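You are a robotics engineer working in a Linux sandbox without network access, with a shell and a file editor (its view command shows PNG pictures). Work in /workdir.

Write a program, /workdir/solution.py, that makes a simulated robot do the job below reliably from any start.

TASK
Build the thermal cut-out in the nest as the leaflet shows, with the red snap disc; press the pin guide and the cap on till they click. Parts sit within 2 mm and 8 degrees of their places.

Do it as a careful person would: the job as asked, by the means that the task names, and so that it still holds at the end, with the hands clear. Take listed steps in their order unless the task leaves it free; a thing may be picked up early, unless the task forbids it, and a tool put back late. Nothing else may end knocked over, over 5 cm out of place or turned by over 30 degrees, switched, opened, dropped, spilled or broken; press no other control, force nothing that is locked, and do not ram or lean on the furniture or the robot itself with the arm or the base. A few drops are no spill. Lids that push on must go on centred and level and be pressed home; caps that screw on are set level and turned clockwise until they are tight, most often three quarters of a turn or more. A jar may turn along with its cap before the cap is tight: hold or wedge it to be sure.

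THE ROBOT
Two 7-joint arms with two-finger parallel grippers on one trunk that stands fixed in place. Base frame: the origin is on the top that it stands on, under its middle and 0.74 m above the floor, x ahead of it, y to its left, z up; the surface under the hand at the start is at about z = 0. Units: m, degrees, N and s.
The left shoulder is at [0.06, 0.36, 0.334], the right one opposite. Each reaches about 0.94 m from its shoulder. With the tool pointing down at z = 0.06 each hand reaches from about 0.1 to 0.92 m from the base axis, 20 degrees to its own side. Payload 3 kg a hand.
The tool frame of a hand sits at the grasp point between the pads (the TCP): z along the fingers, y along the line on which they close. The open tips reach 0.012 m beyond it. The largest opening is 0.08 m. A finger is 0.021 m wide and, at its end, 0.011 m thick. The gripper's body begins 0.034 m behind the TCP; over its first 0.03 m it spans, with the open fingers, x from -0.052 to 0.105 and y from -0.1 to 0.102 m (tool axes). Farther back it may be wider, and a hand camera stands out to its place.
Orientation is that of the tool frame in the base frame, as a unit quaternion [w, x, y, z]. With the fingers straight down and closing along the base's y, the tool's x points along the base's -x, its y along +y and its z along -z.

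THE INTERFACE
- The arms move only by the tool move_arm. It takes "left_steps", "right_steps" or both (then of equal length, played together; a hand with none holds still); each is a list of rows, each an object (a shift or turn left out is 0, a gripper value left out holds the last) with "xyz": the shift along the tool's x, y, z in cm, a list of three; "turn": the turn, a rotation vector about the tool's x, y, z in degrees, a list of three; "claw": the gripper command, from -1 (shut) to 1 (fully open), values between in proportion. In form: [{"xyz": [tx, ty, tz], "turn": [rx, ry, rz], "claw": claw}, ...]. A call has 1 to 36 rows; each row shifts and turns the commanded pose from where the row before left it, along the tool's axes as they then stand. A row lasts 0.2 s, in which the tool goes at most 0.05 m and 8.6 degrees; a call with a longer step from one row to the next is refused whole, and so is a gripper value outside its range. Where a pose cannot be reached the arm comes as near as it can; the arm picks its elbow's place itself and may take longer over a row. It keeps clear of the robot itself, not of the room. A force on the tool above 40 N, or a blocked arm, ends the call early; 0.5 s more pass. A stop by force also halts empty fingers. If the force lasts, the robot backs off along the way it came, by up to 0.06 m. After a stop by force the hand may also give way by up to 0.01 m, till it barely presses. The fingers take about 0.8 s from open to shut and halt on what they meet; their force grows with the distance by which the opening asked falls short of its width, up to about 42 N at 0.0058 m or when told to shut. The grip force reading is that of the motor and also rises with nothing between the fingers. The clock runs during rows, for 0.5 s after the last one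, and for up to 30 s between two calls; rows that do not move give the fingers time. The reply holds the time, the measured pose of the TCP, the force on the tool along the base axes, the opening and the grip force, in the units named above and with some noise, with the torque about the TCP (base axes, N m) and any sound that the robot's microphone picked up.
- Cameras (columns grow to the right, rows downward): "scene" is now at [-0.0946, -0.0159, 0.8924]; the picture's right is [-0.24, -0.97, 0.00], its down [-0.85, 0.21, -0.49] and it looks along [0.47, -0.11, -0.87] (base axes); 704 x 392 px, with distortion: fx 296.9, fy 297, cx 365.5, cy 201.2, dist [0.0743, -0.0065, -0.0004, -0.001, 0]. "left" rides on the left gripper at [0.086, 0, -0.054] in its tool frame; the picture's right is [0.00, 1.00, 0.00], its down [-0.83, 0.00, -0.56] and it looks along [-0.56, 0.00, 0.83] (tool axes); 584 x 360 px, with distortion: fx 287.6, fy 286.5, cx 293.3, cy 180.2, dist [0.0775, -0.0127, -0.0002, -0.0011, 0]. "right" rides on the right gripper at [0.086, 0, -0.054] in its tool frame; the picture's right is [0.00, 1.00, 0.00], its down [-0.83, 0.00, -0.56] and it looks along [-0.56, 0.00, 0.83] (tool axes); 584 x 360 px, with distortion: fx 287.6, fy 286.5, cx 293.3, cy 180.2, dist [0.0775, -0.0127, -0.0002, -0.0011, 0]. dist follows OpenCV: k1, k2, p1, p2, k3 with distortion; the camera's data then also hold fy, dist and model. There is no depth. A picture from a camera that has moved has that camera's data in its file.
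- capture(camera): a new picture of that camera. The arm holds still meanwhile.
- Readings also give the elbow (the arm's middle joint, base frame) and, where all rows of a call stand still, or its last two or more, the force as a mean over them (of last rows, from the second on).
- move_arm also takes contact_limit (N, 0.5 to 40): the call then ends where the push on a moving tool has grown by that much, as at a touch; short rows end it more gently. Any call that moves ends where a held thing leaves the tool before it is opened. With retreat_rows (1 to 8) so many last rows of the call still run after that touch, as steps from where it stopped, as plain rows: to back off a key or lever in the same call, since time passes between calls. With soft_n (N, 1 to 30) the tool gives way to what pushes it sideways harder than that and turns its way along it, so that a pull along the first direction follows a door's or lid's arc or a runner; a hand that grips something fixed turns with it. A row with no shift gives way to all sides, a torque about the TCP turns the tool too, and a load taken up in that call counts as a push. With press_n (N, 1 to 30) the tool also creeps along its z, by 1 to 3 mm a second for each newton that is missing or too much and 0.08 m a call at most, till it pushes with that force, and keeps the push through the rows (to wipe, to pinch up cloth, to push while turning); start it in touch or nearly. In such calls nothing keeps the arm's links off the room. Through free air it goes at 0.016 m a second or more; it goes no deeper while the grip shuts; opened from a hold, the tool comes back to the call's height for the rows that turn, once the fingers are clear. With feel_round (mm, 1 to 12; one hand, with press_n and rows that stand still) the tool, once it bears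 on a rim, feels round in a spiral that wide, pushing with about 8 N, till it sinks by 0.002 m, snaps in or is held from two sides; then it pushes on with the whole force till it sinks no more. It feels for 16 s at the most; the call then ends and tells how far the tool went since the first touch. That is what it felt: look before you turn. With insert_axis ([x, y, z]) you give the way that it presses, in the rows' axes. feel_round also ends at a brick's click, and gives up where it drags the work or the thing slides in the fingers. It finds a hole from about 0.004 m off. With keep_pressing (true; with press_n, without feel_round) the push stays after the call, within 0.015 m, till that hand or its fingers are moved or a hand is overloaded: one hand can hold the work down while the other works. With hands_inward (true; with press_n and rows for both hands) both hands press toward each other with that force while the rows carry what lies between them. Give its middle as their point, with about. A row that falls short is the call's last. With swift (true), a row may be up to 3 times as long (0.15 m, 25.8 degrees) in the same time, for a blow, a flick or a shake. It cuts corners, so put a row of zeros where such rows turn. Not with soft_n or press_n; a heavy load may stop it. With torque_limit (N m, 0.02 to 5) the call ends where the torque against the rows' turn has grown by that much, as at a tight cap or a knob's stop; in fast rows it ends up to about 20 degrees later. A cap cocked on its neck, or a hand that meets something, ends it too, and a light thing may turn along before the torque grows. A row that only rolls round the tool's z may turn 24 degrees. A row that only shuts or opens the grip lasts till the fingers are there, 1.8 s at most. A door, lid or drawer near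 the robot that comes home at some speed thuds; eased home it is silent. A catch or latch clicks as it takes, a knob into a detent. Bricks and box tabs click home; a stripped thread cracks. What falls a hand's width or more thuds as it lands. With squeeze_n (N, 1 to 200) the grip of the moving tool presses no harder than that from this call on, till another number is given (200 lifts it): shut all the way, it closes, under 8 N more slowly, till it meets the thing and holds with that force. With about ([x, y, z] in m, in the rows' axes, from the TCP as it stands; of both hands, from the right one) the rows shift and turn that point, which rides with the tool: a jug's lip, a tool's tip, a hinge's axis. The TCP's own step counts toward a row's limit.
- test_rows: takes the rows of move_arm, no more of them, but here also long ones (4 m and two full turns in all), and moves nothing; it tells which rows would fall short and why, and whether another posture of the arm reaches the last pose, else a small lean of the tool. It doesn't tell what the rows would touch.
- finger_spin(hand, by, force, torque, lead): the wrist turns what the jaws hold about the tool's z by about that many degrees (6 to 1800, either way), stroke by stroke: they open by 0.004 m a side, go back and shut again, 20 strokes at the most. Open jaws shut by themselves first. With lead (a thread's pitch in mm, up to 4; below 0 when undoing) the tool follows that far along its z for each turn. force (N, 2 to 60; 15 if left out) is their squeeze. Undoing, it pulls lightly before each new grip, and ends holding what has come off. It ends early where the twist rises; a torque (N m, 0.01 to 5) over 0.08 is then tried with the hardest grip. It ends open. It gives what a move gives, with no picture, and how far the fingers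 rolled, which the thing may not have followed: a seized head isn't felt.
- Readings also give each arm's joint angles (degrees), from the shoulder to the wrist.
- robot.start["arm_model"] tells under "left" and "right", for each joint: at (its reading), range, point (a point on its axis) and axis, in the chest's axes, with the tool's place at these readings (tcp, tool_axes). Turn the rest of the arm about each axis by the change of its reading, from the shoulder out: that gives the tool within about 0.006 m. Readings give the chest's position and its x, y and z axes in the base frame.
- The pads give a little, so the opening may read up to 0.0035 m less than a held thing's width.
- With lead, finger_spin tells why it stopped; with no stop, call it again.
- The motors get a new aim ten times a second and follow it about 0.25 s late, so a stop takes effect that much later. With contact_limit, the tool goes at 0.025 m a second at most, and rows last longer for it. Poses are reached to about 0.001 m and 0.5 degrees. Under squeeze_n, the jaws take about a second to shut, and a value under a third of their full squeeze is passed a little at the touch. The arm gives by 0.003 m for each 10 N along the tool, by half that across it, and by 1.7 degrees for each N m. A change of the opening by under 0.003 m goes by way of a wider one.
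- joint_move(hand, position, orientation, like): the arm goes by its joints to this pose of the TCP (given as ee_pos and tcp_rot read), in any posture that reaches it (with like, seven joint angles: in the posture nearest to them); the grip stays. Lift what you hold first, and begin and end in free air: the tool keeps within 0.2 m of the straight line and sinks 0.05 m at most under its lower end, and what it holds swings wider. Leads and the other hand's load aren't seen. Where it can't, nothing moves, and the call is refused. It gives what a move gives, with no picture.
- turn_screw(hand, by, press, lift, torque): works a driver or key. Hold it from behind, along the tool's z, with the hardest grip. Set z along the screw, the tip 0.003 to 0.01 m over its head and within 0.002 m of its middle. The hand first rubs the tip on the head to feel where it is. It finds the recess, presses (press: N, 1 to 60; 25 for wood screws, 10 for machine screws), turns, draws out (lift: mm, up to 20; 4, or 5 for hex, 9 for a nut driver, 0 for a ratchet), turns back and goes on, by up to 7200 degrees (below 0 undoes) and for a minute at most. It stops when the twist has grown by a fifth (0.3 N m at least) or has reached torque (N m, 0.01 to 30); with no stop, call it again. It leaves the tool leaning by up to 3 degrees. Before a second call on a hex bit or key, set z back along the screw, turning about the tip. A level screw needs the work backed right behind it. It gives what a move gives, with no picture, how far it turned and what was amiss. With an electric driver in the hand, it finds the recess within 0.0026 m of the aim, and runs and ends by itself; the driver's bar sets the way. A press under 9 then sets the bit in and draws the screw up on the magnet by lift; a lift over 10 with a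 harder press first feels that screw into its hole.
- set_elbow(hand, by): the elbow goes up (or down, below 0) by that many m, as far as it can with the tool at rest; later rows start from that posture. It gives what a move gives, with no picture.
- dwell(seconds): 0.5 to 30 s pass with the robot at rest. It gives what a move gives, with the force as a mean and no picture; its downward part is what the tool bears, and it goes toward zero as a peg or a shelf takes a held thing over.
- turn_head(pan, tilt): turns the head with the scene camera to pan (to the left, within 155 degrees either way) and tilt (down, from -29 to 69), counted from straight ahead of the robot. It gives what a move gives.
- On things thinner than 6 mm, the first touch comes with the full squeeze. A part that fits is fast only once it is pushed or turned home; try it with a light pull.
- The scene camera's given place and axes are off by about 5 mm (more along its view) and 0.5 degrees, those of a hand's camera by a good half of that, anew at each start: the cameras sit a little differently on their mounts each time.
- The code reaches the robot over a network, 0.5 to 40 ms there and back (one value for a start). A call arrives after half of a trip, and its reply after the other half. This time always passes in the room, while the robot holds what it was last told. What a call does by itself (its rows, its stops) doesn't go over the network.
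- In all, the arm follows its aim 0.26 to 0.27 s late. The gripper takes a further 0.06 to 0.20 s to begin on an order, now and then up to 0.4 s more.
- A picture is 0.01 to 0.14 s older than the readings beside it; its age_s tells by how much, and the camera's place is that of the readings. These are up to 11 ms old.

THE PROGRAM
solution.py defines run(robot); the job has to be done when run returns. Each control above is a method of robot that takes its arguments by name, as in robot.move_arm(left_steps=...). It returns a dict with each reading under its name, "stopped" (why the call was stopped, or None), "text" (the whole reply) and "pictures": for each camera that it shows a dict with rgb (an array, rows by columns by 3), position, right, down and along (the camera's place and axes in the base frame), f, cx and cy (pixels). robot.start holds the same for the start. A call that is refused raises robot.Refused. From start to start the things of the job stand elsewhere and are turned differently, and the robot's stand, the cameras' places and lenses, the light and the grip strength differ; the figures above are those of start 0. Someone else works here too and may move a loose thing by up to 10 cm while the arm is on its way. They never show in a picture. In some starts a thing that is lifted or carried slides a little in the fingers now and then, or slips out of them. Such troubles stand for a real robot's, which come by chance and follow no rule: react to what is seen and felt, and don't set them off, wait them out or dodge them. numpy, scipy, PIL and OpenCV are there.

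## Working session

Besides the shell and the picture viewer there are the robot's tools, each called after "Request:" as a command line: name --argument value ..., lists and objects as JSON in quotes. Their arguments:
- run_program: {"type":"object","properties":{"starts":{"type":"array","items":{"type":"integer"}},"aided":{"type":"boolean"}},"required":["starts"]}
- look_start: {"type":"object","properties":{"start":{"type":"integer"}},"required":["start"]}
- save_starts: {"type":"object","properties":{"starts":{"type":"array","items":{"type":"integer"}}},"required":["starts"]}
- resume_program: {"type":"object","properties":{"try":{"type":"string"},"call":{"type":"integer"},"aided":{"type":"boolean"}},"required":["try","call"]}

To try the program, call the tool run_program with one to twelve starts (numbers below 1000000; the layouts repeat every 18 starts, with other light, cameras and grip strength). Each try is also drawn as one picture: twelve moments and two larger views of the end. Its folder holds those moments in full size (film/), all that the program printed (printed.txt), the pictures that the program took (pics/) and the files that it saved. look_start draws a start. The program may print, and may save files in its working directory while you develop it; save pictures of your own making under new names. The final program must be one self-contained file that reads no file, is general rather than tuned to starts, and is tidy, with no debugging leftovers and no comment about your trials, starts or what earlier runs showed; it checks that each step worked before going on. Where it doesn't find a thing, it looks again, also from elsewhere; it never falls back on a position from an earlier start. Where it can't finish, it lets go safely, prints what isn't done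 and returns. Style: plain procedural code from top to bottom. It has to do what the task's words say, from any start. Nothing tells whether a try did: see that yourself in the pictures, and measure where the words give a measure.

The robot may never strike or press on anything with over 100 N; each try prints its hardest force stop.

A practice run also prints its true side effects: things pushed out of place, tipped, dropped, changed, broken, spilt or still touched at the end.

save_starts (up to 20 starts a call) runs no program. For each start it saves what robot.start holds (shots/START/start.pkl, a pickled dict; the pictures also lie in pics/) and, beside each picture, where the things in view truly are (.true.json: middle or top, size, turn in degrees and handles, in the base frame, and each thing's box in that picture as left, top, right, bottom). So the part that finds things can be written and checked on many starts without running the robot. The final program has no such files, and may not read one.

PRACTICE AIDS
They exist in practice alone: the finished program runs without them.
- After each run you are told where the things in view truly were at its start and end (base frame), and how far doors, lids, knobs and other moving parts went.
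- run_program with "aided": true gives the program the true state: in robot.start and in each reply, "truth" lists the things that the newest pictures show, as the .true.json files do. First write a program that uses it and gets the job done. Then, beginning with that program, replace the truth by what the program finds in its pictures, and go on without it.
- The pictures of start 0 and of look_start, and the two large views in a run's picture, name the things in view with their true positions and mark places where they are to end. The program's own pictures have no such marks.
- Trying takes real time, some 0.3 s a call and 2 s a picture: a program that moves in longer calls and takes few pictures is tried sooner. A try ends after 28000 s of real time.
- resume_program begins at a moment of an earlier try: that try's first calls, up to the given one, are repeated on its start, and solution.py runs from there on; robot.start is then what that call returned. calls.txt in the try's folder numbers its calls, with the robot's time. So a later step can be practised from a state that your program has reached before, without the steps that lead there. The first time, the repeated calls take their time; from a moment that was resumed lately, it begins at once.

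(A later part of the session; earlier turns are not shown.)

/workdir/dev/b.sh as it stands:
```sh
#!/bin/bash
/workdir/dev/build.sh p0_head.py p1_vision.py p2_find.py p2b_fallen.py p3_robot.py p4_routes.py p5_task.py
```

Request:
run_program --starts '[162,163,164,165,166,167,168,169,170,171,172,173]' --aided true

```text
start 162: the program ran to its end; ended at 425 s after 378 calls; force stops 0; side effects: none; picture: runs/041_start162/film.png
truly, at the start (base frame, m): ceramic body middle [0.28, 0.079, 0.012], turned -107.0 degrees; terminal block middle [0.367, -0.187, 0.007], turned 148.0 degrees; terminal block middle [0.184, -0.17, 0.007], turned -119.0 degrees; contact bridge middle [0.222, -0.082, 0.007], turned -82.0 degrees; red snap disc middle [0.43, -0.006, 0.004], turned 122.0 degrees; pin guide middle [0.431, -0.342, 0.006], turned 84.0 degrees; sensing cap middle [0.448, -0.07, 0.006], turned 169.0 degrees; leaflet middle [0.622, -0.176, 0.133], turned -88.0 degrees; blue snap disc middle [0.42, -0.18, 0.004], turned 90.0 degrees; thumb nut middle [0.44, 0.26, 0.008], turned 90.0 degrees; brass spacer middle [0.44, 0.33, 0.006], turned -90.0 degrees; thumb nut middle [0.38, 0.26, 0.008], turned 90.0 degrees; ceramic stand-off middle [0.44, 0.395, 0.01], turned -90.0 degrees; brass spacer middle [0.38, 0.33, 0.006], turned -90.0 degrees; leaflet middle [0.624, 0.57, 0.133], turned -90.0 degrees; cartridge heater middle [0.308, 0.258, 0.03], turned -90.0 degrees
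truly, at the end (base frame, m): ceramic body middle [0.301, -0.141, 0.028], turned -90.0 degrees; terminal block middle [0.301, -0.119, 0.029], turned 90.0 degrees; terminal block middle [0.301, -0.163, 0.029], turned -90.0 degrees; pin guide middle [0.301, -0.141, 0.04], turned 90.0 degrees; sensing cap middle [0.301, -0.141, 0.048], turned 83.0 degrees; dial thermometer middle [0.308, 0.32, 0.041], turned -90.0 degrees; cartridge heater middle [0.308, 0.382, 0.03], turned -90.0 degrees; ceramic stand-off middle [0.38, 0.395, 0.01], turned -90.0 degrees; sample switch middle [0.252, 0.386, 0.022], turned -90.0 degrees; ceramic stand-off middle [0.44, 0.395, 0.01], turned -90.0 degrees; sample switch middle [0.252, 0.342, 0.022], turned -90.0 degrees; finger guard middle [0.44, 0.57, 0.036], turned -90.0 degrees; brass spacer middle [0.38, 0.33, 0.006], turned -90.0 degrees; cartridge heater middle [0.308, 0.258, 0.03], turned -90.0 degrees; sample switch middle [0.252, 0.298, 0.022], turned -90.0 degrees; brass spacer middle [0.44, 0.33, 0.006], turned -90.0 degrees
The cut-out is built.

start 163: the program ran to its end; ended at 458 s after 420 calls; force stops 0; side effects: none; picture: runs/041_start163/film.png
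truly, at the start (base frame, m): ceramic body middle [0.163, 0.058, 0.012], turned 32.0 degrees; terminal block middle [0.19, -0.29, 0.007], turned 15.0 degrees; terminal block middle [0.354, -0.091, 0.007], turned 28.0 degrees; contact bridge middle [0.035, -0.132, 0.007], turned 171.0 degrees; red snap disc middle [0.262, 0.148, 0.004], turned -115.0 degrees; pin guide middle [0.352, 0.097, 0.006], turned 46.0 degrees; sensing cap middle [0.268, -0.107, 0.006], turned -77.0 degrees; leaflet middle [0.549, 0.001, 0.133], turned -94.0 degrees; thumb nut middle [0.39, 0.41, 0.008], turned 90.0 degrees; blue snap disc middle [0.37, -0.03, 0.004], turned 90.0 degrees; thumb nut middle [0.33, 0.41, 0.008], turned 90.0 degrees; cartridge heater middle [0.258, 0.408, 0.03], turned -90.0 degrees; brass spacer middle [0.39, 0.48, 0.006], turned -90.0 degrees; dial thermometer middle [0.258, 0.47, 0.041], turned -90.0 degrees
truly, at the end (base frame, m): ceramic body middle [0.25, 0.011, 0.028], turned 90.0 degrees; terminal block middle [0.249, 0.033, 0.029], turned 89.0 degrees; pin guide middle [0.25, 0.011, 0.04], turned 90.0 degrees; sensing cap middle [0.25, 0.011, 0.048], turned -78.0 degrees; dial thermometer middle [0.258, 0.47, 0.041], turned -90.0 degrees; cartridge heater middle [0.258, 0.408, 0.03], turned -90.0 degrees; thumb nut middle [0.39, 0.41, 0.008], turned 90.0 degrees; thumb nut middle [0.33, 0.41, 0.008], turned 90.0 degrees; brass spacer middle [0.39, 0.48, 0.006], turned -90.0 degrees; brass spacer middle [0.33, 0.48, 0.006], turned -90.0 degrees; cartridge heater middle [0.258, 0.532, 0.03], turned -90.0 degrees; ceramic stand-off middle [0.39, 0.545, 0.01], turned -90.0 degrees; ceramic stand-off middle [0.33, 0.545, 0.01], turned -90.0 degrees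; finger guard middle [0.39, 0.72, 0.036], turned -90.0 degrees
The cut-out is built.

start 164: the program ran to its end; ended at 500 s after 434 calls; force stops 0; side effects: none; picture: runs/041_start164/film.png
truly, at the start (base frame, m): ceramic body middle [0.164, 0.045, 0.012], turned 0.0 degrees; terminal block middle [0.348, -0.129, 0.007], turned 21.0 degrees; terminal block middle [0.419, -0.055, 0.007], turned -55.0 degrees; red snap disc middle [0.346, 0.174, 0.004], turned 21.0 degrees; pin guide middle [0.178, 0.127, 0.006], turned -85.0 degrees; sensing cap middle [0.415, -0.167, 0.006], turned -8.0 degrees; leaflet middle [0.62, 0.094, 0.133], turned -91.0 degrees; thumb nut middle [0.44, 0.46, 0.008], turned 90.0 degrees; thumb nut middle [0.38, 0.46, 0.008], turned 90.0 degrees; blue snap disc middle [0.42, 0.02, 0.004], turned 90.0 degrees
truly, at the end (base frame, m): ceramic body middle [0.3, 0.061, 0.028], turned -90.0 degrees; terminal block middle [0.3, 0.039, 0.029], turned -90.0 degrees; terminal block middle [0.299, 0.083, 0.029], turned 90.0 degrees; red snap disc middle [0.3, 0.06, 0.046], turned 21.0 degrees; pin guide middle [0.3, 0.061, 0.04], turned -90.0 degrees; sensing cap middle [0.3, 0.061, 0.048], turned 23.0 degrees; dial thermometer middle [0.308, 0.52, 0.041], turned -90.0 degrees; cartridge heater middle [0.308, 0.458, 0.03], turned -90.0 degrees; thumb nut middle [0.38, 0.46, 0.008], turned 90.0 degrees; thumb nut middle [0.44, 0.46, 0.008], turned 90.0 degrees; cartridge heater middle [0.308, 0.582, 0.03], turned -90.0 degrees; ceramic stand-off middle [0.38, 0.595, 0.01], turned -90.0 degrees; ceramic stand-off middle [0.44, 0.595, 0.01], turned -90.0 degrees
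The terminal has slipped from the fingers.
The cut-out is built.

start 165: the program ran to its end; ended at 618 s after 495 calls; force stops 0; side effects: none; picture: runs/041_start165/film.png
truly, at the start (base frame, m): ceramic body middle [0.273, 0.215, 0.012], turned 73.0 degrees; terminal block middle [0.259, -0.253, 0.007], turned 21.0 degrees; terminal block middle [0.356, -0.186, 0.007], turned -3.0 degrees; contact bridge middle [0.139, 0.024, 0.007], turned 7.0 degrees; red snap disc middle [0.204, 0.058, 0.004], turned -144.0 degrees; pin guide middle [0.241, -0.028, 0.006], turned 133.0 degrees; sensing cap middle [0.376, -0.073, 0.006], turned 37.0 degrees; leaflet middle [0.589, 0.025, 0.133], turned -91.0 degrees; blue snap disc middle [0.42, 0.02, 0.004], turned 90.0 degrees; thumb nut middle [0.44, 0.46, 0.008], turned 90.0 degrees; thumb nut middle [0.38, 0.46, 0.008], turned 90.0 degrees; cartridge heater middle [0.308, 0.458, 0.03], turned -90.0 degrees; brass spacer middle [0.44, 0.53, 0.006], turned -90.0 degrees; dial thermometer middle [0.308, 0.52, 0.041], turned -90.0 degrees; brass spacer middle [0.38, 0.53, 0.006], turned -90.0 degrees; sample switch middle [0.252, 0.454, 0.022], turned -90.0 degrees
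truly, at the end (base frame, m): ceramic body middle [0.3, 0.061, 0.028], turned -90.0 degrees; terminal block middle [0.3, 0.082, 0.029], turned 90.0 degrees; red snap disc middle [0.3, 0.061, 0.046], turned -174.0 degrees; pin guide middle [0.3, 0.061, 0.04], turned 90.0 degrees; sensing cap middle [0.3, 0.061, 0.048], turned 37.0 degrees; dial thermometer middle [0.308, 0.52, 0.041], turned -90.0 degrees; cartridge heater middle [0.308, 0.458, 0.03], turned -90.0 degrees; thumb nut middle [0.38, 0.46, 0.008], turned 90.0 degrees; thumb nut middle [0.44, 0.46, 0.008], turned 90.0 degrees; cartridge heater middle [0.308, 0.582, 0.03], turned -90.0 degrees; brass spacer middle [0.38, 0.53, 0.006], turned -90.0 degrees; brass spacer middle [0.44, 0.53, 0.006], turned -90.0 degrees; ceramic stand-off middle [0.38, 0.595, 0.01], turned -90.0 degrees; ceramic stand-off middle [0.44, 0.595, 0.01], turned -90.0 degrees
The body has slipped from the fingers.
The cut-out is built.

start 166: the program ran to its end; ended at 537 s after 447 calls; force stops 0; side effects: none; picture: runs/041_start166/film.png
truly, at the start (base frame, m): ceramic body middle [0.183, 0.261, 0.012], turned -23.0 degrees; terminal block middle [0.43, 0.049, 0.007], turned 126.0 degrees; terminal block middle [0.231, -0.231, 0.007], turned -28.0 degrees; contact bridge middle [0.164, -0.192, 0.007], turned 74.0 degrees; red snap disc middle [0.226, -0.17, 0.004], turned -132.0 degrees; pin guide middle [0.155, -0.078, 0.006], turned 148.0 degrees; sensing cap middle [0.365, -0.122, 0.006], turned -152.0 degrees; leaflet middle [0.572, -0.008, 0.133], turned -93.0 degrees; blue snap disc middle [0.37, -0.03, 0.004], turned 90.0 degrees; thumb nut middle [0.39, 0.41, 0.008], turned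 90.0 degrees
truly, at the end (base frame, m): ceramic body middle [0.25, 0.011, 0.028], turned -90.0 degrees; terminal block middle [0.25, 0.032, 0.029], turned 90.0 degrees; terminal block middle [0.25, -0.011, 0.029], turned -90.0 degrees; red snap disc middle [0.25, 0.01, 0.046], turned -133.0 degrees; pin guide middle [0.25, 0.011, 0.04], turned 90.0 degrees; sensing cap middle [0.25, 0.011, 0.048], turned 178.0 degrees; dial thermometer middle [0.258, 0.47, 0.041], turned -90.0 degrees; cartridge heater middle [0.258, 0.408, 0.03], turned -90.0 degrees; thumb nut middle [0.33, 0.41, 0.008], turned 90.0 degrees; thumb nut middle [0.39, 0.41, 0.008], turned 90.0 degrees; brass spacer middle [0.33, 0.48, 0.006], turned -90.0 degrees; brass spacer middle [0.39, 0.48, 0.006], turned -90.0 degrees; cartridge heater middle [0.258, 0.532, 0.03], turned -90.0 degrees; ceramic stand-off middle [0.33, 0.545, 0.01], turned -90.0 degrees; ceramic stand-off middle [0.39, 0.545, 0.01], turned -90.0 degrees; finger guard middle [0.39, 0.72, 0.036], turned -90.0 degrees
The cut-out is built.

start 167: the program ran to its end; ended at 554 s after 471 calls; force stops 0; side effects: none; picture: runs/041_start167/film.png
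truly, at the start (base frame, m): ceramic body middle [0.284, 0.243, 0.012], turned 154.0 degrees; terminal block middle [0.317, -0.059, 0.007], turned 34.0 degrees; contact bridge middle [0.267, 0.125, 0.007], turned -108.0 degrees; red snap disc middle [0.181, 0.059, 0.004], turned -180.0 degrees; pin guide middle [0.104, -0.054, 0.006], turned 17.0 degrees; sensing cap middle [0.268, -0.131, 0.006], turned -44.0 degrees; leaflet middle [0.555, 0.083, 0.133], turned -87.0 degrees; blue snap disc middle [0.37, -0.03, 0.004], turned 90.0 degrees; thumb nut middle [0.39, 0.41, 0.008], turned 90.0 degrees; brass spacer middle [0.39, 0.48, 0.006], turned -90.0 degrees; thumb nut middle [0.33, 0.41, 0.008], turned 90.0 degrees
truly, at the end (base frame, m): ceramic body middle [0.25, 0.011, 0.028], turned 90.0 degrees; terminal block middle [0.249, 0.032, 0.029], turned 90.0 degrees; red snap disc middle [0.25, 0.011, 0.046], turned 120.0 degrees; pin guide middle [0.25, 0.011, 0.04], turned -90.0 degrees; sensing cap middle [0.25, 0.011, 0.048], turned -45.0 degrees; dial thermometer middle [0.258, 0.47, 0.041], turned -90.0 degrees; thumb nut middle [0.33, 0.41, 0.008], turned 90.0 degrees; thumb nut middle [0.39, 0.41, 0.008], turned 90.0 degrees; brass spacer middle [0.33, 0.48, 0.006], turned -90.0 degrees; brass spacer middle [0.39, 0.48, 0.006], turned -90.0 degrees; ceramic stand-off middle [0.33, 0.545, 0.01], turned -90.0 degrees; ceramic stand-off middle [0.39, 0.545, 0.01], turned -90.0 degrees; finger guard middle [0.39, 0.72, 0.036], turned -90.0 degrees
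The cut-out is built.

start 168: the program ran to its end; ended at 1145 s after 886 calls; force stops 0; side effects: none; picture: runs/041_start168/film.png
truly, at the start (base frame, m): ceramic body middle [0.222, 0.144, 0.012], turned -29.0 degrees; terminal block middle [0.345, 0.041, 0.007], turned -150.0 degrees; terminal block middle [0.231, -0.199, 0.007], turned -44.0 degrees; contact bridge middle [0.287, -0.289, 0.007], turned -121.0 degrees; red snap disc middle [0.418, -0.148, 0.004], turned 4.0 degrees; pin guide middle [0.209, -0.072, 0.006], turned 165.0 degrees; sensing cap middle [0.191, -0.146, 0.006], turned -95.0 degrees; leaflet middle [0.564, 0.023, 0.133], turned -89.0 degrees; blue snap disc middle [0.42, -0.08, 0.004], turned 90.0 degrees; thumb nut middle [0.44, 0.36, 0.008], turned 90.0 degrees
truly, at the end (base frame, m): ceramic body middle [0.3, -0.04, 0.028], turned -90.0 degrees; terminal block middle [0.3, -0.018, 0.029], turned 91.0 degrees; terminal block middle [0.3, -0.062, 0.029], turned -89.0 degrees; contact bridge middle [0.3, -0.04, 0.035], turned -88.0 degrees; red snap disc middle [0.479, -0.118, 0.004], turned 112.0 degrees; pin guide middle [0.3, -0.04, 0.04], turned -90.0 degrees; sensing cap middle [0.191, -0.146, 0.006], turned -95.0 degrees; dial thermometer middle [0.308, 0.42, 0.041], turned -90.0 degrees; cartridge heater middle [0.308, 0.358, 0.03], turned -90.0 degrees; cartridge heater middle [0.308, 0.482, 0.03], turned -90.0 degrees; sample switch middle [0.252, 0.398, 0.022], turned -90.0 degrees; brass spacer middle [0.38, 0.43, 0.006], turned -90.0 degrees; sample switch middle [0.252, 0.442, 0.022], turned -90.0 degrees; thumb nut middle [0.38, 0.36, 0.008], turned 90.0 degrees; ceramic stand-off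 middle [0.38, 0.495, 0.01], turned -90.0 degrees; sample switch middle [0.252, 0.354, 0.022], turned -90.0 degrees
The disc has slipped from the fingers.
Not done: no disc was found within reach. Still to be fitted: disc, cap.

start 169: the program ran to its end; ended at 509 s after 414 calls; force stops 0; side effects: none; picture: runs/041_start169/film.png
truly, at the start (base frame, m): ceramic body middle [0.198, 0.177, 0.012], turned 178.0 degrees; terminal block middle [0.443, 0.142, 0.007], turned 159.0 degrees; terminal block middle [0.465, -0.154, 0.007], turned -118.0 degrees; contact bridge middle [0.407, 0.244, 0.007], turned 29.0 degrees; red snap disc middle [0.203, 0.052, 0.004], turned -29.0 degrees; pin guide middle [0.445, -0.07, 0.006], turned -57.0 degrees; sensing cap middle [0.365, -0.08, 0.006], turned 18.0 degrees; leaflet middle [0.634, -0.025, 0.133], turned -90.0 degrees; thumb nut middle [0.44, 0.46, 0.008], turned 90.0 degrees; thumb nut middle [0.38, 0.46, 0.008], turned 90.0 degrees; cartridge heater middle [0.308, 0.458, 0.03], turned -90.0 degrees; brass spacer middle [0.44, 0.53, 0.006], turned -90.0 degrees; dial thermometer middle [0.308, 0.52, 0.041], turned -90.0 degrees; blue snap disc middle [0.42, 0.02, 0.004], turned 90.0 degrees; brass spacer middle [0.38, 0.53, 0.006], turned -90.0 degrees; sample switch middle [0.252, 0.454, 0.022], turned -90.0 degrees
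truly, at the end (base frame, m): ceramic body middle [0.3, 0.061, 0.028], turned 90.0 degrees; terminal block middle [0.3, 0.082, 0.029], turned 90.0 degrees; contact bridge middle [0.3, 0.061, 0.035], turned 90.0 degrees; red snap disc middle [0.3, 0.06, 0.046], turned -54.0 degrees; pin guide middle [0.3, 0.061, 0.04], turned -90.0 degrees; sensing cap middle [0.3, 0.061, 0.048], turned 47.0 degrees; dial thermometer middle [0.308, 0.52, 0.041], turned -90.0 degrees; cartridge heater middle [0.308, 0.458, 0.03], turned -90.0 degrees; thumb nut middle [0.38, 0.46, 0.008], turned 90.0 degrees; thumb nut middle [0.44, 0.46, 0.008], turned 90.0 degrees; cartridge heater middle [0.308, 0.582, 0.03], turned -90.0 degrees; brass spacer middle [0.38, 0.53, 0.006], turned -90.0 degrees; brass spacer middle [0.44, 0.53, 0.006], turned -90.0 degrees; ceramic stand-off middle [0.38, 0.595, 0.01], turned -90.0 degrees; sample switch middle [0.252, 0.586, 0.022], turned -90.0 degrees; ceramic stand-off middle [0.44, 0.595, 0.01], turned -90.0 degrees
The terminal has slipped from the fingers.
The cut-out is built.

start 170: the program ran to its end; ended at 542 s after 583 calls; force stops 0; side effects: none; picture: runs/041_start170/film.png
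truly, at the start (base frame, m): ceramic body middle [0.067, 0.121, 0.012], turned -4.0 degrees; terminal block middle [0.069, -0.244, 0.007], turned -82.0 degrees; terminal block middle [0.318, -0.263, 0.007], turned 98.0 degrees; contact bridge middle [0.269, -0.083, 0.007], turned -173.0 degrees; red snap disc middle [0.346, 0.045, 0.004], turned 153.0 degrees; pin guide middle [0.096, -0.099, 0.006], turned 28.0 degrees; sensing cap middle [0.176, 0.121, 0.006], turned 13.0 degrees; leaflet middle [0.502, 0.009, 0.133], turned -88.0 degrees; thumb nut middle [0.34, 0.41, 0.008], turned 90.0 degrees; blue snap disc middle [0.32, -0.03, 0.004], turned 90.0 degrees; thumb nut middle [0.28, 0.41, 0.008], turned 90.0 degrees; cartridge heater middle [0.208, 0.408, 0.03], turned -90.0 degrees; brass spacer middle [0.34, 0.48, 0.006], turned -90.0 degrees; dial thermometer middle [0.208, 0.47, 0.041], turned -90.0 degrees; brass spacer middle [0.28, 0.48, 0.006], turned -90.0 degrees
truly, at the end (base frame, m): ceramic body middle [0.2, 0.011, 0.028], turned -90.0 degrees; terminal block middle [0.201, -0.011, 0.029], turned -90.0 degrees; terminal block middle [0.2, 0.033, 0.029], turned 90.0 degrees; red snap disc middle [0.2, 0.01, 0.046], turned 33.0 degrees; pin guide middle [0.2, 0.011, 0.04], turned 90.0 degrees; sensing cap middle [0.2, 0.011, 0.048], turned -17.0 degrees; thumb nut middle [0.34, 0.41, 0.008], turned 90.0 degrees; thumb nut middle [0.28, 0.41, 0.008], turned 90.0 degrees; brass spacer middle [0.34, 0.48, 0.006], turned -90.0 degrees; ceramic stand-off middle [0.34, 0.545, 0.01], turned -90.0 degrees; ceramic stand-off middle [0.28, 0.545, 0.01], turned -90.0 degrees; leaflet middle [0.524, 0.72, 0.133], turned -90.0 degrees; finger guard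 middle [0.34, 0.72, 0.036], turned -90.0 degrees
The cut-out is built.

start 171: the program ran to its end; ended at 555 s after 469 calls; force stops 0; side effects: none; picture: runs/041_start171/film.png
truly, at the start (base frame, m): ceramic body middle [0.347, 0.204, 0.012], turned 96.0 degrees; terminal block middle [0.319, 0.088, 0.007], turned -97.0 degrees; terminal block middle [0.245, 0.008, 0.007], turned -139.0 degrees; contact bridge middle [0.372, -0.002, 0.007], turned 12.0 degrees; red snap disc middle [0.206, -0.087, 0.004], turned -11.0 degrees; pin guide middle [0.472, 0.009, 0.006], turned 147.0 degrees; sensing cap middle [0.281, -0.184, 0.006], turned 60.0 degrees; leaflet middle [0.622, -0.062, 0.133], turned -91.0 degrees; blue snap disc middle [0.42, -0.08, 0.004], turned 90.0 degrees; thumb nut middle [0.44, 0.36, 0.008], turned 90.0 degrees; thumb nut middle [0.38, 0.36, 0.008], turned 90.0 degrees; brass spacer middle [0.44, 0.43, 0.006], turned -90.0 degrees; cartridge heater middle [0.308, 0.358, 0.03], turned -90.0 degrees; dial thermometer middle [0.308, 0.42, 0.041], turned -90.0 degrees; brass spacer middle [0.38, 0.43, 0.006], turned -90.0 degrees
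truly, at the end (base frame, m): ceramic body middle [0.3, -0.041, 0.028], turned 90.0 degrees; terminal block middle [0.3, -0.019, 0.029], turned 90.0 degrees; pin guide middle [0.3, -0.041, 0.04], turned 90.0 degrees; sensing cap middle [0.3, -0.041, 0.048], turned 60.0 degrees; dial thermometer middle [0.308, 0.42, 0.041], turned -90.0 degrees; cartridge heater middle [0.308, 0.358, 0.03], turned -90.0 degrees; cartridge heater middle [0.308, 0.482, 0.03], turned -90.0 degrees; brass spacer middle [0.38, 0.43, 0.006], turned -90.0 degrees; sample switch middle [0.252, 0.398, 0.022], turned -90.0 degrees; thumb nut middle [0.38, 0.36, 0.008], turned 90.0 degrees; ceramic stand-off middle [0.38, 0.495, 0.01], turned -90.0 degrees; sample switch middle [0.252, 0.354, 0.022], turned -90.0 degrees; brass spacer middle [0.44, 0.43, 0.006], turned -90.0 degrees; thumb nut middle [0.44, 0.36, 0.008], turned 90.0 degrees; ceramic stand-off middle [0.44, 0.495, 0.01], turned -90.0 degrees; finger guard middle [0.44, 0.67, 0.036], turned -90.0 degrees
The cut-out is built.

start 172: the program ran to its end; ended at 500 s after 473 calls; force stops 0; side effects: none; picture: runs/041_start172/film.png
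truly, at the start (base frame, m): ceramic body middle [0.302, 0.176, 0.012], turned -90.0 degrees; terminal block middle [0.327, -0.091, 0.007], turned 77.0 degrees; terminal block middle [0.155, -0.127, 0.007], turned 5.0 degrees; contact bridge middle [0.212, -0.317, 0.007], turned 174.0 degrees; red snap disc middle [0.18, -0.016, 0.004], turned -112.0 degrees; pin guide middle [0.186, -0.189, 0.006], turned 3.0 degrees; sensing cap middle [0.333, -0.19, 0.006], turned 105.0 degrees; leaflet middle [0.533, -0.168, 0.133], turned -89.0 degrees; blue snap disc middle [0.37, -0.13, 0.004], turned 90.0 degrees; thumb nut middle [0.39, 0.31, 0.008], turned 90.0 degrees; thumb nut middle [0.33, 0.31, 0.008], turned 90.0 degrees
truly, at the end (base frame, m): ceramic body middle [0.25, -0.091, 0.028], turned -90.0 degrees; terminal block middle [0.25, -0.069, 0.029], turned 90.0 degrees; pin guide middle [0.25, -0.091, 0.04], turned 90.0 degrees; sensing cap middle [0.25, -0.091, 0.048], turned 74.0 degrees; dial thermometer middle [0.258, 0.37, 0.041], turned -90.0 degrees; ceramic stand-off middle [0.39, 0.445, 0.01], turned -90.0 degrees; ceramic stand-off middle [0.33, 0.445, 0.01], turned -90.0 degrees; brass spacer middle [0.39, 0.38, 0.006], turned -90.0 degrees; brass spacer middle [0.33, 0.38, 0.006], turned -90.0 degrees; cartridge heater middle [0.258, 0.308, 0.03], turned -90.0 degrees; thumb nut middle [0.39, 0.31, 0.008], turned 90.0 degrees; thumb nut middle [0.33, 0.31, 0.008], turned 90.0 degrees; sample switch middle [0.202, 0.348, 0.022], turned -90.0 degrees; finger guard middle [0.39, 0.62, 0.036], turned -90.0 degrees; sample switch middle [0.202, 0.304, 0.022], turned -90.0 degrees; leaflet middle [0.574, 0.62, 0.133], turned -90.0 degrees
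The cut-out is built.

start 173: the program ran to its end; ended at 573 s after 500 calls; force stops 0; side effects: none; picture: runs/041_start173/film.png
truly, at the start (base frame, m): ceramic body middle [0.253, 0.257, 0.012], turned -92.0 degrees; terminal block middle [0.23, -0.097, 0.007], turned -17.0 degrees; terminal block middle [0.311, -0.028, 0.007], turned 61.0 degrees; contact bridge middle [0.352, 0.378, 0.007], turned -76.0 degrees; red snap disc middle [0.194, -0.031, 0.004], turned -12.0 degrees; pin guide middle [0.332, 0.192, 0.006], turned -51.0 degrees; sensing cap middle [0.243, -0.189, 0.006], turned 78.0 degrees; leaflet middle [0.584, 0.118, 0.133], turned -90.0 degrees; thumb nut middle [0.39, 0.51, 0.008], turned 90.0 degrees; thumb nut middle [0.33, 0.51, 0.008], turned 90.0 degrees; brass spacer middle [0.39, 0.58, 0.006], turned -90.0 degrees; cartridge heater middle [0.258, 0.508, 0.03], turned -90.0 degrees; blue snap disc middle [0.37, 0.07, 0.004], turned 90.0 degrees; dial thermometer middle [0.258, 0.57, 0.041], turned -90.0 degrees; brass spacer middle [0.33, 0.58, 0.006], turned -90.0 degrees; ceramic stand-off middle [0.39, 0.645, 0.01], turned -90.0 degrees
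truly, at the end (base frame, m): ceramic body middle [0.251, 0.11, 0.028], turned -90.0 degrees; terminal block middle [0.251, 0.131, 0.029], turned 90.0 degrees; red snap disc middle [0.25, 0.11, 0.046], turned -12.0 degrees; pin guide middle [0.251, 0.11, 0.04], turned 90.0 degrees; sensing cap middle [0.251, 0.11, 0.048], turned 107.0 degrees; dial thermometer middle [0.258, 0.57, 0.041], turned -90.0 degrees; thumb nut middle [0.33, 0.51, 0.008], turned 90.0 degrees; thumb nut middle [0.39, 0.51, 0.008], turned 90.0 degrees; brass spacer middle [0.33, 0.58, 0.006], turned -90.0 degrees; brass spacer middle [0.39, 0.58, 0.006], turned -90.0 degrees; cartridge heater middle [0.258, 0.632, 0.03], turned -90.0 degrees; ceramic stand-off middle [0.33, 0.645, 0.01], turned -90.0 degrees; ceramic stand-off middle [0.39, 0.645, 0.01], turned -90.0 degrees
The cut-out is built.
```

```bash
cd /workdir; python3 dev/sum.py 041 150 | grep -v "set down\|plan aside" ; grep -n "disc" runs/041_start168/log.txt | grep -v "spare disc \[" | cut -c1-260 | tail -50
```

```text
== 041_start162 [378 425s 444w] end | lowers 10 placed 7 plans 8 failed tests 0
   [295] placed guide [ 300.48 -140.78 34. 90.21 0. ] [-1.58 0.17 0. 0. 0. 0.05] 0.69
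== 041_start163 [420 458s 473w] end | lowers 8 placed 7 plans 8 failed tests 50
   [418] placed cap [249.2 11.58 42. -0.33 0. ] [-0.27 1.95 0. 0. 0. -0. ] 0.81
== 041_start164 [434 500s 491w] end | lowers 16 placed 7 plans 8 failed tests 0
   [137] LOST terminal [ 347.13 -128.5 0. 21.2 0. ] [319.5 23. 70.2 67.16 0.62]
   [154] RECOVER terminal [340.22 -90.62] 4 [336.45 -89.82 0.3 38.42 1.86] [-0.02 -0.03 1. ] 0.65
   [181] held terminal opening 10.90 sag 0.50 0.34
== 041_start165 [495 618s 569w] end | lowers 11 placed 7 plans 13 failed tests 0
   [98] hover body [273.75 218.69 0. 78.76 0. ] [3.6 0.86 0. 0. 0. 6.01] 0.02
   [105] found again body [227.41 259.44 0. 66.93 0. ] 0.71
   [156] LOST body [380.41 159.68 0. 16.52 0. ] [309.4 73. 57.4 -76.76 0.11]
   [173] RECOVER body [344.9 116.34] 4 [326.86 97.52 21.6 132.46 1.07] [-0.02 0. 1. ] 0.47
   [262] placed terminal [299.87 36.14 22. -89.23 0. ] [1.57 0.46 0. 0. 0. 0.74] 0.51
== 041_start166 [447 537s 510w] end | lowers 10 placed 7 plans 11 failed tests 6
   [320] held guide opening 35.40 sag 4.50 0.47
== 041_start167 [471 554s 540w] end | lowers 11 placed 7 plans 11 failed tests 15
   [98] hover body [280.24 246.28 0. -31.39 0. ] [-4.3 1.46 0. 0. 0. -5.34] 0.02
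   [105] found again body [326.73 169.22 0. -21.03 0. ] 0.71
   [161] held body opening 39.10 sag 4.00 0.51
   [469] placed cap [249.28 11.47 42. -0.69 0. ] [-0.53 1.68 0. 0. 0. -0. ] 0.76
== 041_start168 [886 1145s 1040w] end | lowers 7 placed 5 plans 12 failed tests 0
   [99] hover body [223.59 147.8 0. -24.74 0. ] [-0.82 4.01 0. 0. 0. 4.48] 0.01
   [106] found again body [196.18 222.08 0. -26.54 0. ] 0.76
   [307] held bridge opening 6.30 sag 1.50 0.68
   [391] LOST disc [ 418.59 -147.24 0. -0. 0. ] [354.1 -88.6 80.2 49.29 0.11]
   [408] RECOVER disc [ 386.35 -117.92] 4 [ 452.94 -116.14 8.86 -161.93 3.37] [ 0.06 0.01 -1. ] 0.63
   [425] not gripped disc [ 0.55 -0.07 -0.83 -0. 0.02 0.24]
   [443] RECOVER disc [ 452.94 -116.14] 4 [ 461.59 -118.71 8.84 74.55 3.27] [ 0.03 -0.05 -1. ] 0.62
   [464] no plan disc 1
   [561] RECOVER disc [ 452.94 -116.14] 4 [ 462.06 -118.84 9. -72.18 3.92] [-0.05 0.05 -1. ] 0.66
   [595] no plan disc 1
   [692] RECOVER disc [ 452.94 -116.14] 4 [ 461.57 -118.7 8.72 167.81 2.8 ] [ 0.05 0.01 -1. ] 0.60
   [744] no plan disc 1
   [841] RECOVER disc [ 452.94 -116.14] 4 [ 462.04 -118.6 8.44 17.05 1.7 ] [-0.03 -0. -1. ] 0.65
   [865] not gripped disc [ 0.06 -0.18 0.23 0.25 0.03 0.05]
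   [883] RECOVER disc [ 462.04 -118.6 ] 4 [ 478.48 -118.41 8.05 -90.12 0.21] [ 0. -0. -1.] 0.69
   [883] no plan disc 1
   [883] UNFINISHED no disc was found within reach
== 041_start169 [414 509s 481w] end | lowers 9 placed 7 plans 9 failed tests 0
   [141] LOST terminal [443.31 142.01 0. 158.92 0. ] [ 349. 71.7 70.9 -131.48 0.26]
   [158] RECOVER terminal [396.16 106.86] 4 [ 403.37 112.93 0.29 -167.24 1.84] [-0.01 -0.03 1. ] 0.60
   [289] placed bridge [300.01 61.02 28. 91.7 0. ] [ 1.64 -0.82 0. 0. 0. 1.94] 0.73
== 041_start170 [583 542s 587w] end | lowers 9 placed 7 plans 10 failed tests 150
   [368] stopped: stopped (left hand): the arm was blocked; the commanded pose is now the measured one
== 041_start171 [469 555s 535w] end | lowers 12 placed 7 plans 10 failed tests 0
   [121] held body opening 39.00 sag 5.00 0.53
   [381] placed guide [299.8 -41.09 34. -89.74 0. ] [1.7 0.2 0. 0. 0. 0.69] 0.70
== 041_start172 [473 500s 521w] end | lowers 17 placed 9 plans 8 failed tests 45
   [326] placed bridge [251.18 -90.83 28. 91.9 0. ] [-0.99 -2.16 0. 0. 0. 2.03] 0.61
   [329] placed bridge [251.32 -90.84 28. 91.55 0. ] [-1. -2.3 0. 0. 0. 1.68] 0.63
   [332] placed bridge [251.06 -90.37 28. 91.91 0. ] [-0.53 -2.04 0. 0. 0. 2.03] 0.65
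== 041_start173 [500 573s 544w] end | lowers 10 placed 7 plans 11 failed tests 5
   [127] held body opening 39.10 sag 7.00 0.60
   [225] hover terminal [229.81 -93.22 0. -12.31 0. ] [-0.74 3.44 0. 0. 0. 5.1 ] 0.01
   [234] found again terminal [285.61 -84.44 0. 5.11 0. ] 0.70
11:[87 114s 230w] survey [('spare disc', [419.0, -80.0, -0.0], 0.71), ('disc', [417.0, -148.0, -0.0], 0.7), ('bridge', [288.0, -289.0, 57.0], 0.64), ('guide', [210.0, -73.0, -15.0], 0.62), ('cap', [189.0, -145.0, -0.0], 0.61), ('body', [222.0, 143.0, -29.0], 0
109:[368 438s 445w] plan disc right [ 416.84 -147.6    17.1    -0.      0.  ] cost 1.43
111:[373 444s 448w]    seen disc [ 418.53 -147.72    0.     -0.      0.  ] moved 1.70 score 0.83 0.83
112:[378 447s 451w] hover disc [ 418.59 -147.24    0.     -0.      0.  ] [0.06 0.48 0.   0.   0.   0.  ] 0.78
115:[389 459s 456w] gripped disc opening 27.90 [-0.31 -0.06 -0.7   0.    0.    0.  ]
117:[391 461s 458w] LOST disc [ 418.59 -147.24    0.     -0.      0.  ] [354.1  -88.6   80.2   49.29   0.11]
118:[408 480s 481w] RECOVER disc [ 386.35 -117.92] 4 [ 452.94 -116.14    8.86 -161.93    3.37] [ 0.06  0.01 -1.  ] 0.63
119:[412 480s 495w] plan aside disc right [ 444.78 -114.41   20.12  168.07   45.  ] to [ 320.     99.97    0.   -161.93    0.  ] cost 19.07
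122:[424 517s 508w] gripped disc opening 0.10 [ 0.75 -0.21 -0.77 -0.    0.02  0.24]
123:[425 519s 509w] not gripped disc [ 0.55 -0.07 -0.83 -0.    0.02  0.24]
124:[443 543s 530w] RECOVER disc [ 452.94 -116.14] 4 [ 461.59 -118.71    8.84   74.55    3.27] [ 0.03 -0.05 -1.  ] 0.62
127:[464 559s 551w] no plan disc 1
128:[484 583s 568w] survey [('spare disc', [418.0, -79.0, -0.0], 0.7), ('cap', [188.0, -146.0, -0.0], 0.61)]
129:[514 621s 600w] survey [('spare disc', [421.0, -78.0, -0.0], 0.78), ('cap', [191.0, -146.0, -0.0], 0.65)]
130:[544 664s 637w] survey [('spare disc', [420.0, -78.0, -0.0], 0.8), ('cap', [191.0, -146.0, -0.0], 0.67)]
131:[561 715s 679w] RECOVER disc [ 452.94 -116.14] 4 [ 462.06 -118.84    9.    -72.18    3.92] [-0.05  0.05 -1.  ] 0.66
132:[595 732s 705w] no plan disc 1
133:[615 757s 722w] survey [('spare disc', [419.0, -79.0, -0.0], 0.7), ('cap', [189.0, -146.0, -0.0], 0.6)]
134:[645 793s 751w] survey [('spare disc', [421.0, -79.0, -0.0], 0.77), ('cap', [192.0, -147.0, -0.0], 0.64)]
135:[675 834s 783w] survey [('spare disc', [420.0, -78.0, -0.0], 0.79), ('cap', [192.0, -147.0, -0.0], 0.66)]
136:[692 884s 821w] RECOVER disc [ 452.94 -116.14] 4 [ 461.57 -118.7     8.72  167.81    2.8 ] [ 0.05  0.01 -1.  ] 0.60
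137:[744 900s 852w] no plan disc 1
138:[764 929s 868w] survey [('spare disc', [420.0, -79.0, -0.0], 0.7), ('cap', [189.0, -146.0, -0.0], 0.61)]
139:[794 963s 895w] survey [('spare disc', [421.0, -78.0, -0.0], 0.77), ('cap', [192.0, -146.0, -0.0], 0.64)]
140:[824 1005s 930w] survey [('spare disc', [421.0, -78.0, -0.0], 0.79), ('cap', [192.0, -146.0, -0.0], 0.66)]
141:[841 1057s 973w] RECOVER disc [ 452.94 -116.14] 4 [ 462.04 -118.6     8.44   17.05    1.7 ] [-0.03 -0.   -1.  ] 0.65
142:[851 1057s 988w] plan aside disc right [ 453.6  -118.88   17.13 -177.95   45.  ] to [320.    99.97   0.    17.05   0.  ] cost 19.07
145:[864 1096s 999w] gripped disc opening 0.30 [ 0.06 -0.18  0.23  0.25  0.03  0.05]
146:[865 1098s 1000w] not gripped disc [ 0.06 -0.18  0.23  0.25  0.03  0.05]
147:[883 1122s 1023w] RECOVER disc [ 462.04 -118.6 ] 4 [ 478.48 -118.41    8.05  -90.12    0.21] [ 0. -0. -1.] 0.69
148:[883 1122s 1032w] no plan disc 1
149:[883 1122s 1032w] UNFINISHED no disc was found within reach
```

View /workdir/runs/041_start168/film.png

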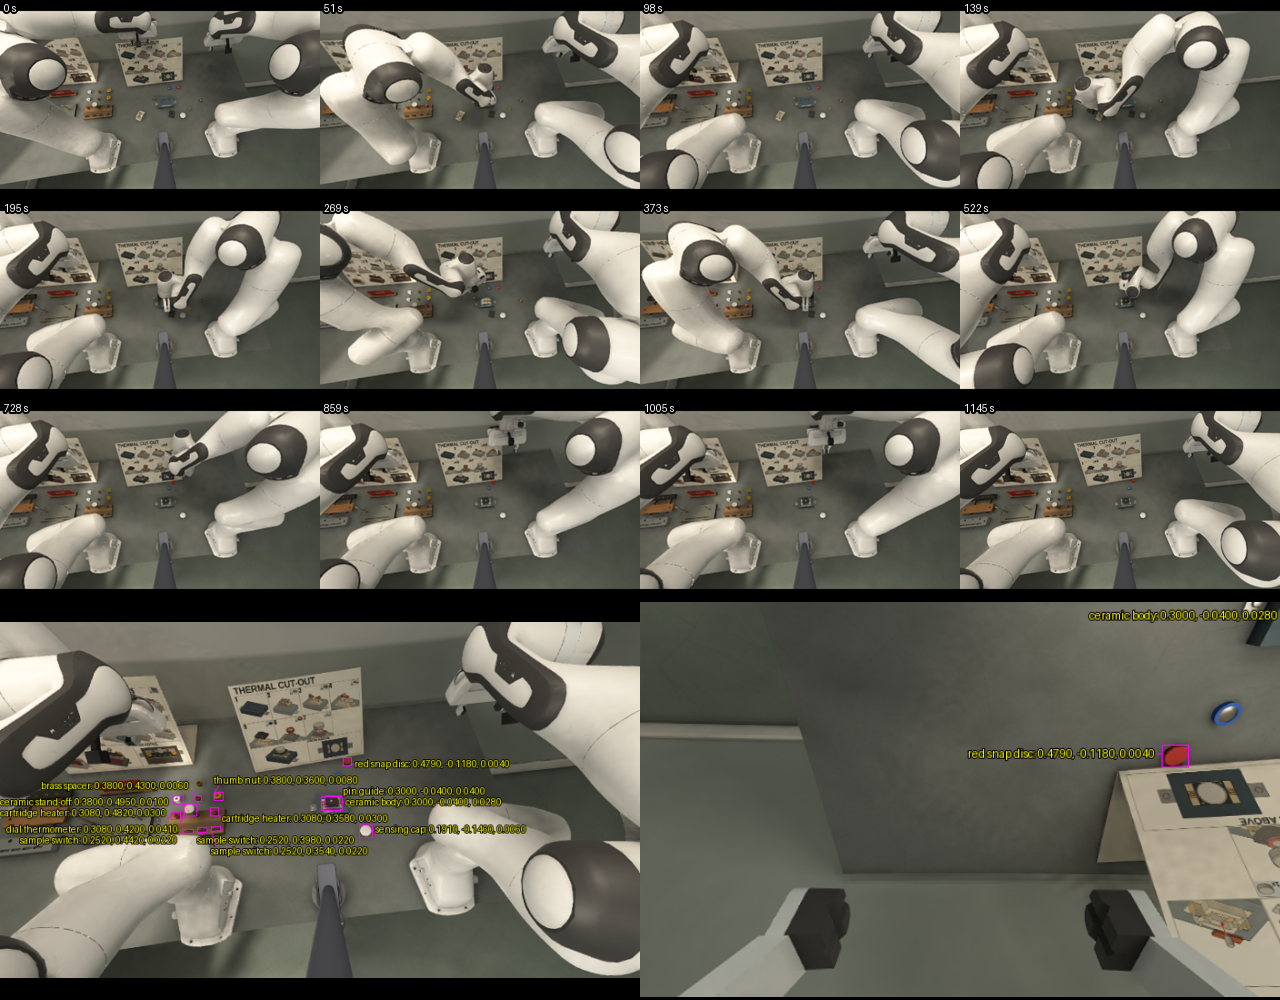

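```bash
cd /workdir && cat dev/bd.sh; ls dev/*.py | tr '\n' ' '; cat dev/drop*.py 2>/dev/null | head -80; grep -h "RECOVER" runs/0[1-4]*/log.txt | awk '{print $5}' | sort | uniq -c; grep "RECOVER" runs/0[1-4]*/log.txt | grep -v "1\. *\] 0\.[0-9]*$" | cut -c1-170 | tail -40
```

```text
#!/bin/bash
cd /workdir/dev; ./b.sh; cat drop_dev.py >> ../solution.py; python3 -m py_compile ../solution.py
dev/base.py dev/crop.py dev/drop_dev.py dev/e1.py dev/e10.py dev/e11.py dev/e12.py dev/e2.py dev/e3.py dev/e4.py dev/e5.py dev/e6.py dev/e7.py dev/e8.py dev/e9.py dev/endtruth.py dev/fitdim.py dev/flip_dev.py dev/mont.py dev/notes_dev.py dev/off.py dev/off2.py dev/p0_head.py dev/p1_vision.py dev/p2_find.py dev/p2b_fallen.py dev/p3_robot.py dev/p4_calib.py dev/p4_routes.py dev/p5_task.py dev/rep.py dev/rep2.py dev/sol_014.py dev/sol_018.py dev/sol_034.py dev/sol_040.py dev/sum.py dev/t1.py dev/t10.py dev/t11.py dev/t12.py dev/t13.py dev/t14.py dev/t15.py dev/t16.py dev/t17.py dev/t18.py dev/t19.py dev/t2.py dev/t20.py dev/t21.py dev/t22.py dev/t23.py dev/t24.py dev/t25.py dev/t26.py dev/t27.py dev/t28.py dev/t29.py dev/t3.py dev/t30.py dev/t3b.py dev/t4.py dev/t5.py dev/t6.py dev/t7.py dev/t8.py dev/t9.py dev/tries.py 

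_put_in, _done = put_in, set()
DROP_KINDS = ('body', 'terminal', 'bridge', 'guide', 'disc', 'cap')


def put_in():
    h = world['holding']; kind, hand = h['kind'], h['hand']
    key = len(world['built'])
    if key in _done or kind not in DROP_KINDS:
        return _put_in()
    _done.add(key)
    rng = np.random.default_rng(int(abs(h['origin'][0, 3]) * 100))
    nest = world['built'][0]['pose']
    toward = apply(invert(nest), h['origin'][:3, 3])[:2]
    edge = toward / max(abs(toward[0]) / 55, abs(toward[1]) / 40)
    spot = apply(nest, (*(edge + edge / np.linalg.norm(edge) * rng.uniform(-16, 8)), 0))
    top = max(apply(t['pose'], EDGES[t['kind']][:, :3])[:, 2].max() for t in world['built'])
    tool = frame(spot, yaw_of(h['origin'])) @ h['grip']
    if travel(hand, at_height(tool, max(top, 24) + 34)) and still_held():
        set_fingers(hand, h['width'] + 14); raise_by(hand, 20); set_fingers(hand, 0)
        note('DROPPED', kind, spot)
        still_held()
    return False


_find_fallen = find_fallen


def find_fallen(views, kind, spot, things):
    pose, score = _find_fallen(views, kind, spot, things)
    pickle.dump((kind, spot, things, DEV['calls'], pose, score), open('f%03d.pkl' % DEV['calls'], 'wb'))
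    ts = [t for t in DEV.get('truth', []) if NAMES.get(t['name']) == kind]
    note('   RECOVER truth', [(t['centre'], t['yaw'], t['tilt']) for t in ts])
    return pose, score
      9 body
      7 bridge
      6 cap
     23 disc
      5 guide
     20 terminal
     37 truth
runs/024_start17/log.txt:[272 349s 317w]    RECOVER truth [([0.162, -0.121, 0.007], 52.0, 0), ([0.311, 0.008, 0.028], 12.0, 0)]
runs/024_start17/log.txt:[272 349s 317w] RECOVER terminal [ 335.4  -102.32] 4 [299.02 -81.35  17.61  64.9   64.34] [ 0.19 -0.88 -0.43] 0.08
runs/024_start17/log.txt:[289 375s 339w]    RECOVER truth [([0.162, -0.121, 0.007], 52.0, 0), ([0.311, 0.008, 0.028], 12.0, 0)]
runs/024_start17/log.txt:[316 411s 367w]    RECOVER truth [([0.162, -0.121, 0.007], 52.0, 0), ([0.311, 0.008, 0.028], 12.0, 0)]
runs/024_start17/log.txt:[405 514s 456w]    RECOVER truth [([0.266, 0.016, 0.028], 52.0, 0), ([0.3, 0.038, 0.029], -90.0, 0)]
runs/024_start17/log.txt:[405 514s 456w] RECOVER terminal [189.89 -84.62] 4 [188.93 -14.66  19.76 147.45  25.15] [ 0.25  0.34 -0.91] 0.08
runs/024_start17/log.txt:[422 539s 477w]    RECOVER truth [([0.266, 0.016, 0.028], 52.0, 0), ([0.3, 0.038, 0.029], -90.0, 0)]
runs/024_start17/log.txt:[509 642s 554w]    RECOVER truth [([0.23, 0.083, 0.005], -160.0, 96)]
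runs/024_start17/log.txt:[509 642s 554w] RECOVER bridge [225.45 142.83] 4 [232.4   76.41   6.7  -31.03  84.97] [ 0.11  0.99 -0.09] 0.48
runs/024_start17/log.txt:[608 764s 663w]    RECOVER truth [([0.282, -0.02, 0.01], -7.0, 7)]
runs/024_start17/log.txt:[608 764s 663w] RECOVER guide [290.2  -33.88] 4 [281.61 -19.61   3.11 173.41   6.32] [-0.09 -0.06  0.99] 0.63
runs/024_start17/log.txt:[701 878s 766w]    RECOVER truth [([0.24, 0.04, 0.004], -4.0, 180)]
runs/024_start17/log.txt:[829 1030s 903w]    RECOVER truth [([0.443, -0.057, 0.006], -27.0, 0)]
runs/030_start36/log.txt:[319 376s 331w]    RECOVER truth [([0.43, -0.006, 0.004], 122.0, 0)] {'downs': 0, 'on': True}
runs/030_start36/log.txt:[363 445s 401w]    RECOVER truth [([0.38, -0.002, 0.015], 155.0, 90)] {'downs': 1, 'on': True}
runs/030_start36/log.txt:[363 445s 401w] RECOVER disc [380.     0.16] 4 [378.37  -5.5   15.    62.45  89.59] [-0.21 -0.98  0.01] 0.65
runs/030_start39/log.txt:[280 347s 281w]    RECOVER truth [([0.159, 0.029, 0.007], 2.0, 0)] {'downs': 0, 'on': False}
runs/030_start39/log.txt:[376 460s 379w]    RECOVER truth [([0.292, 0.056, 0.046], -93.0, 18)] {'downs': 0, 'on': False}
runs/030_start39/log.txt:[376 460s 379w] RECOVER guide [270.16  16.11] 4 [293.5   56.53  39.65  84.91  16.84] [ 0.12 -0.26  0.96] 0.63
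runs/030_start39/log.txt:[460 583s 483w]    RECOVER truth [([0.204, 0.058, 0.004], -144.0, 0)] {'downs': 0, 'on': True}
runs/030_start39/log.txt:[504 643s 541w]    RECOVER truth [([0.204, 0.058, 0.004], -144.0, 0)] {'downs': 0, 'on': True}
runs/030_start39/log.txt:[562 740s 637w]    RECOVER truth [([0.239, -0.14, 0.015], 122.0, 90)] {'downs': 1, 'on': True}
runs/030_start39/log.txt:[562 740s 637w] RECOVER disc [ 240.   -139.96] 4 [ 242.6  -137.16   15.14    6.9    88.88] [ 0.04 -1.   -0.02] 0.61
runs/030_start39/log.txt:[634 834s 745w]    RECOVER truth [([0.24, -0.14, 0.004], 68.0, 180)] {'downs': 2, 'on': False}
runs/030_start39/log.txt:[677 908s 814w]    RECOVER truth [([0.242, -0.143, 0.015], 140.0, 90)] {'downs': 3, 'on': False}
runs/030_start39/log.txt:[677 908s 814w] RECOVER disc [ 240.   -139.96] 4 [ 244.83 -140.73   15.09   47.78   89.36] [ 0.21 -0.98 -0.01] 0.63
runs/030_start39/log.txt:[800 1053s 929w]    RECOVER truth [([0.3, 0.06, 0.05], 37.0, 0)] {'downs': 4, 'on': False}
runs/030_start39/log.txt:[901 1224s 1095w]    RECOVER truth [([0.3, 0.06, 0.05], 37.0, 0)] {'downs': 4, 'on': False}
runs/030_start41/log.txt:[350 397s 337w]    RECOVER truth [([0.181, 0.059, 0.004], -180.0, 0)] {'downs': 0, 'on': True}
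runs/030_start41/log.txt:[662 585s 625w]    RECOVER truth [([0.181, 0.059, 0.004], -180.0, 0)] {'downs': 0, 'on': True}
runs/030_start41/log.txt:[718 669s 713w]    RECOVER truth [([0.242, 0.149, 0.015], 21.0, 90)] {'downs': 1, 'on': True}
runs/030_start41/log.txt:[718 669s 713w] RECOVER disc [240.   150.15] 4 [240.43 152.49  14.99 -65.62  89.73] [-0.08 -1.   -0.  ] 0.46
runs/030_start41/log.txt:[763 746s 785w]    RECOVER truth [([0.321, 0.148, 0.004], 99.0, 180)] {'downs': 2, 'on': False}
runs/030_start41/log.txt:[796 798s 824w]    RECOVER truth [([0.287, 0.249, 0.004], -38.0, 180)] {'downs': 2, 'on': False}
runs/030_start41/log.txt:[842 870s 882w]    RECOVER truth [([0.268, 0.134, 0.004], -2.0, 180)] {'downs': 3, 'on': False}
runs/033_start119/log.txt:[849 424s 770w] RECOVER bridge [352.96 377.89] 0 False False 0
runs/034_start126/log.txt:[346 441s 980w] RECOVER guide [ 414.67 -315.2 ] 4 [ 353.02 -231.28    3.99  -72.08    8.33] [0.14 0.05 0.99] 0.31
runs/034_start137/log.txt:[492 612s 1059w] RECOVER cap [250.01 109.82] 4 [250.06 111.59  45.48 -82.89   9.73] [ 0.16 -0.06  0.99] 0.55
runs/035_start148/log.txt:[418 319s 416w] RECOVER body [182.06 260.81] 1 False False 0
runs/035_start148/log.txt:[516 484s 587w] RECOVER body [182.06 260.81] 2 [183.48 261.57   2.16 -24.74   5.75] [-0.01  0.1   0.99] 0.39
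```

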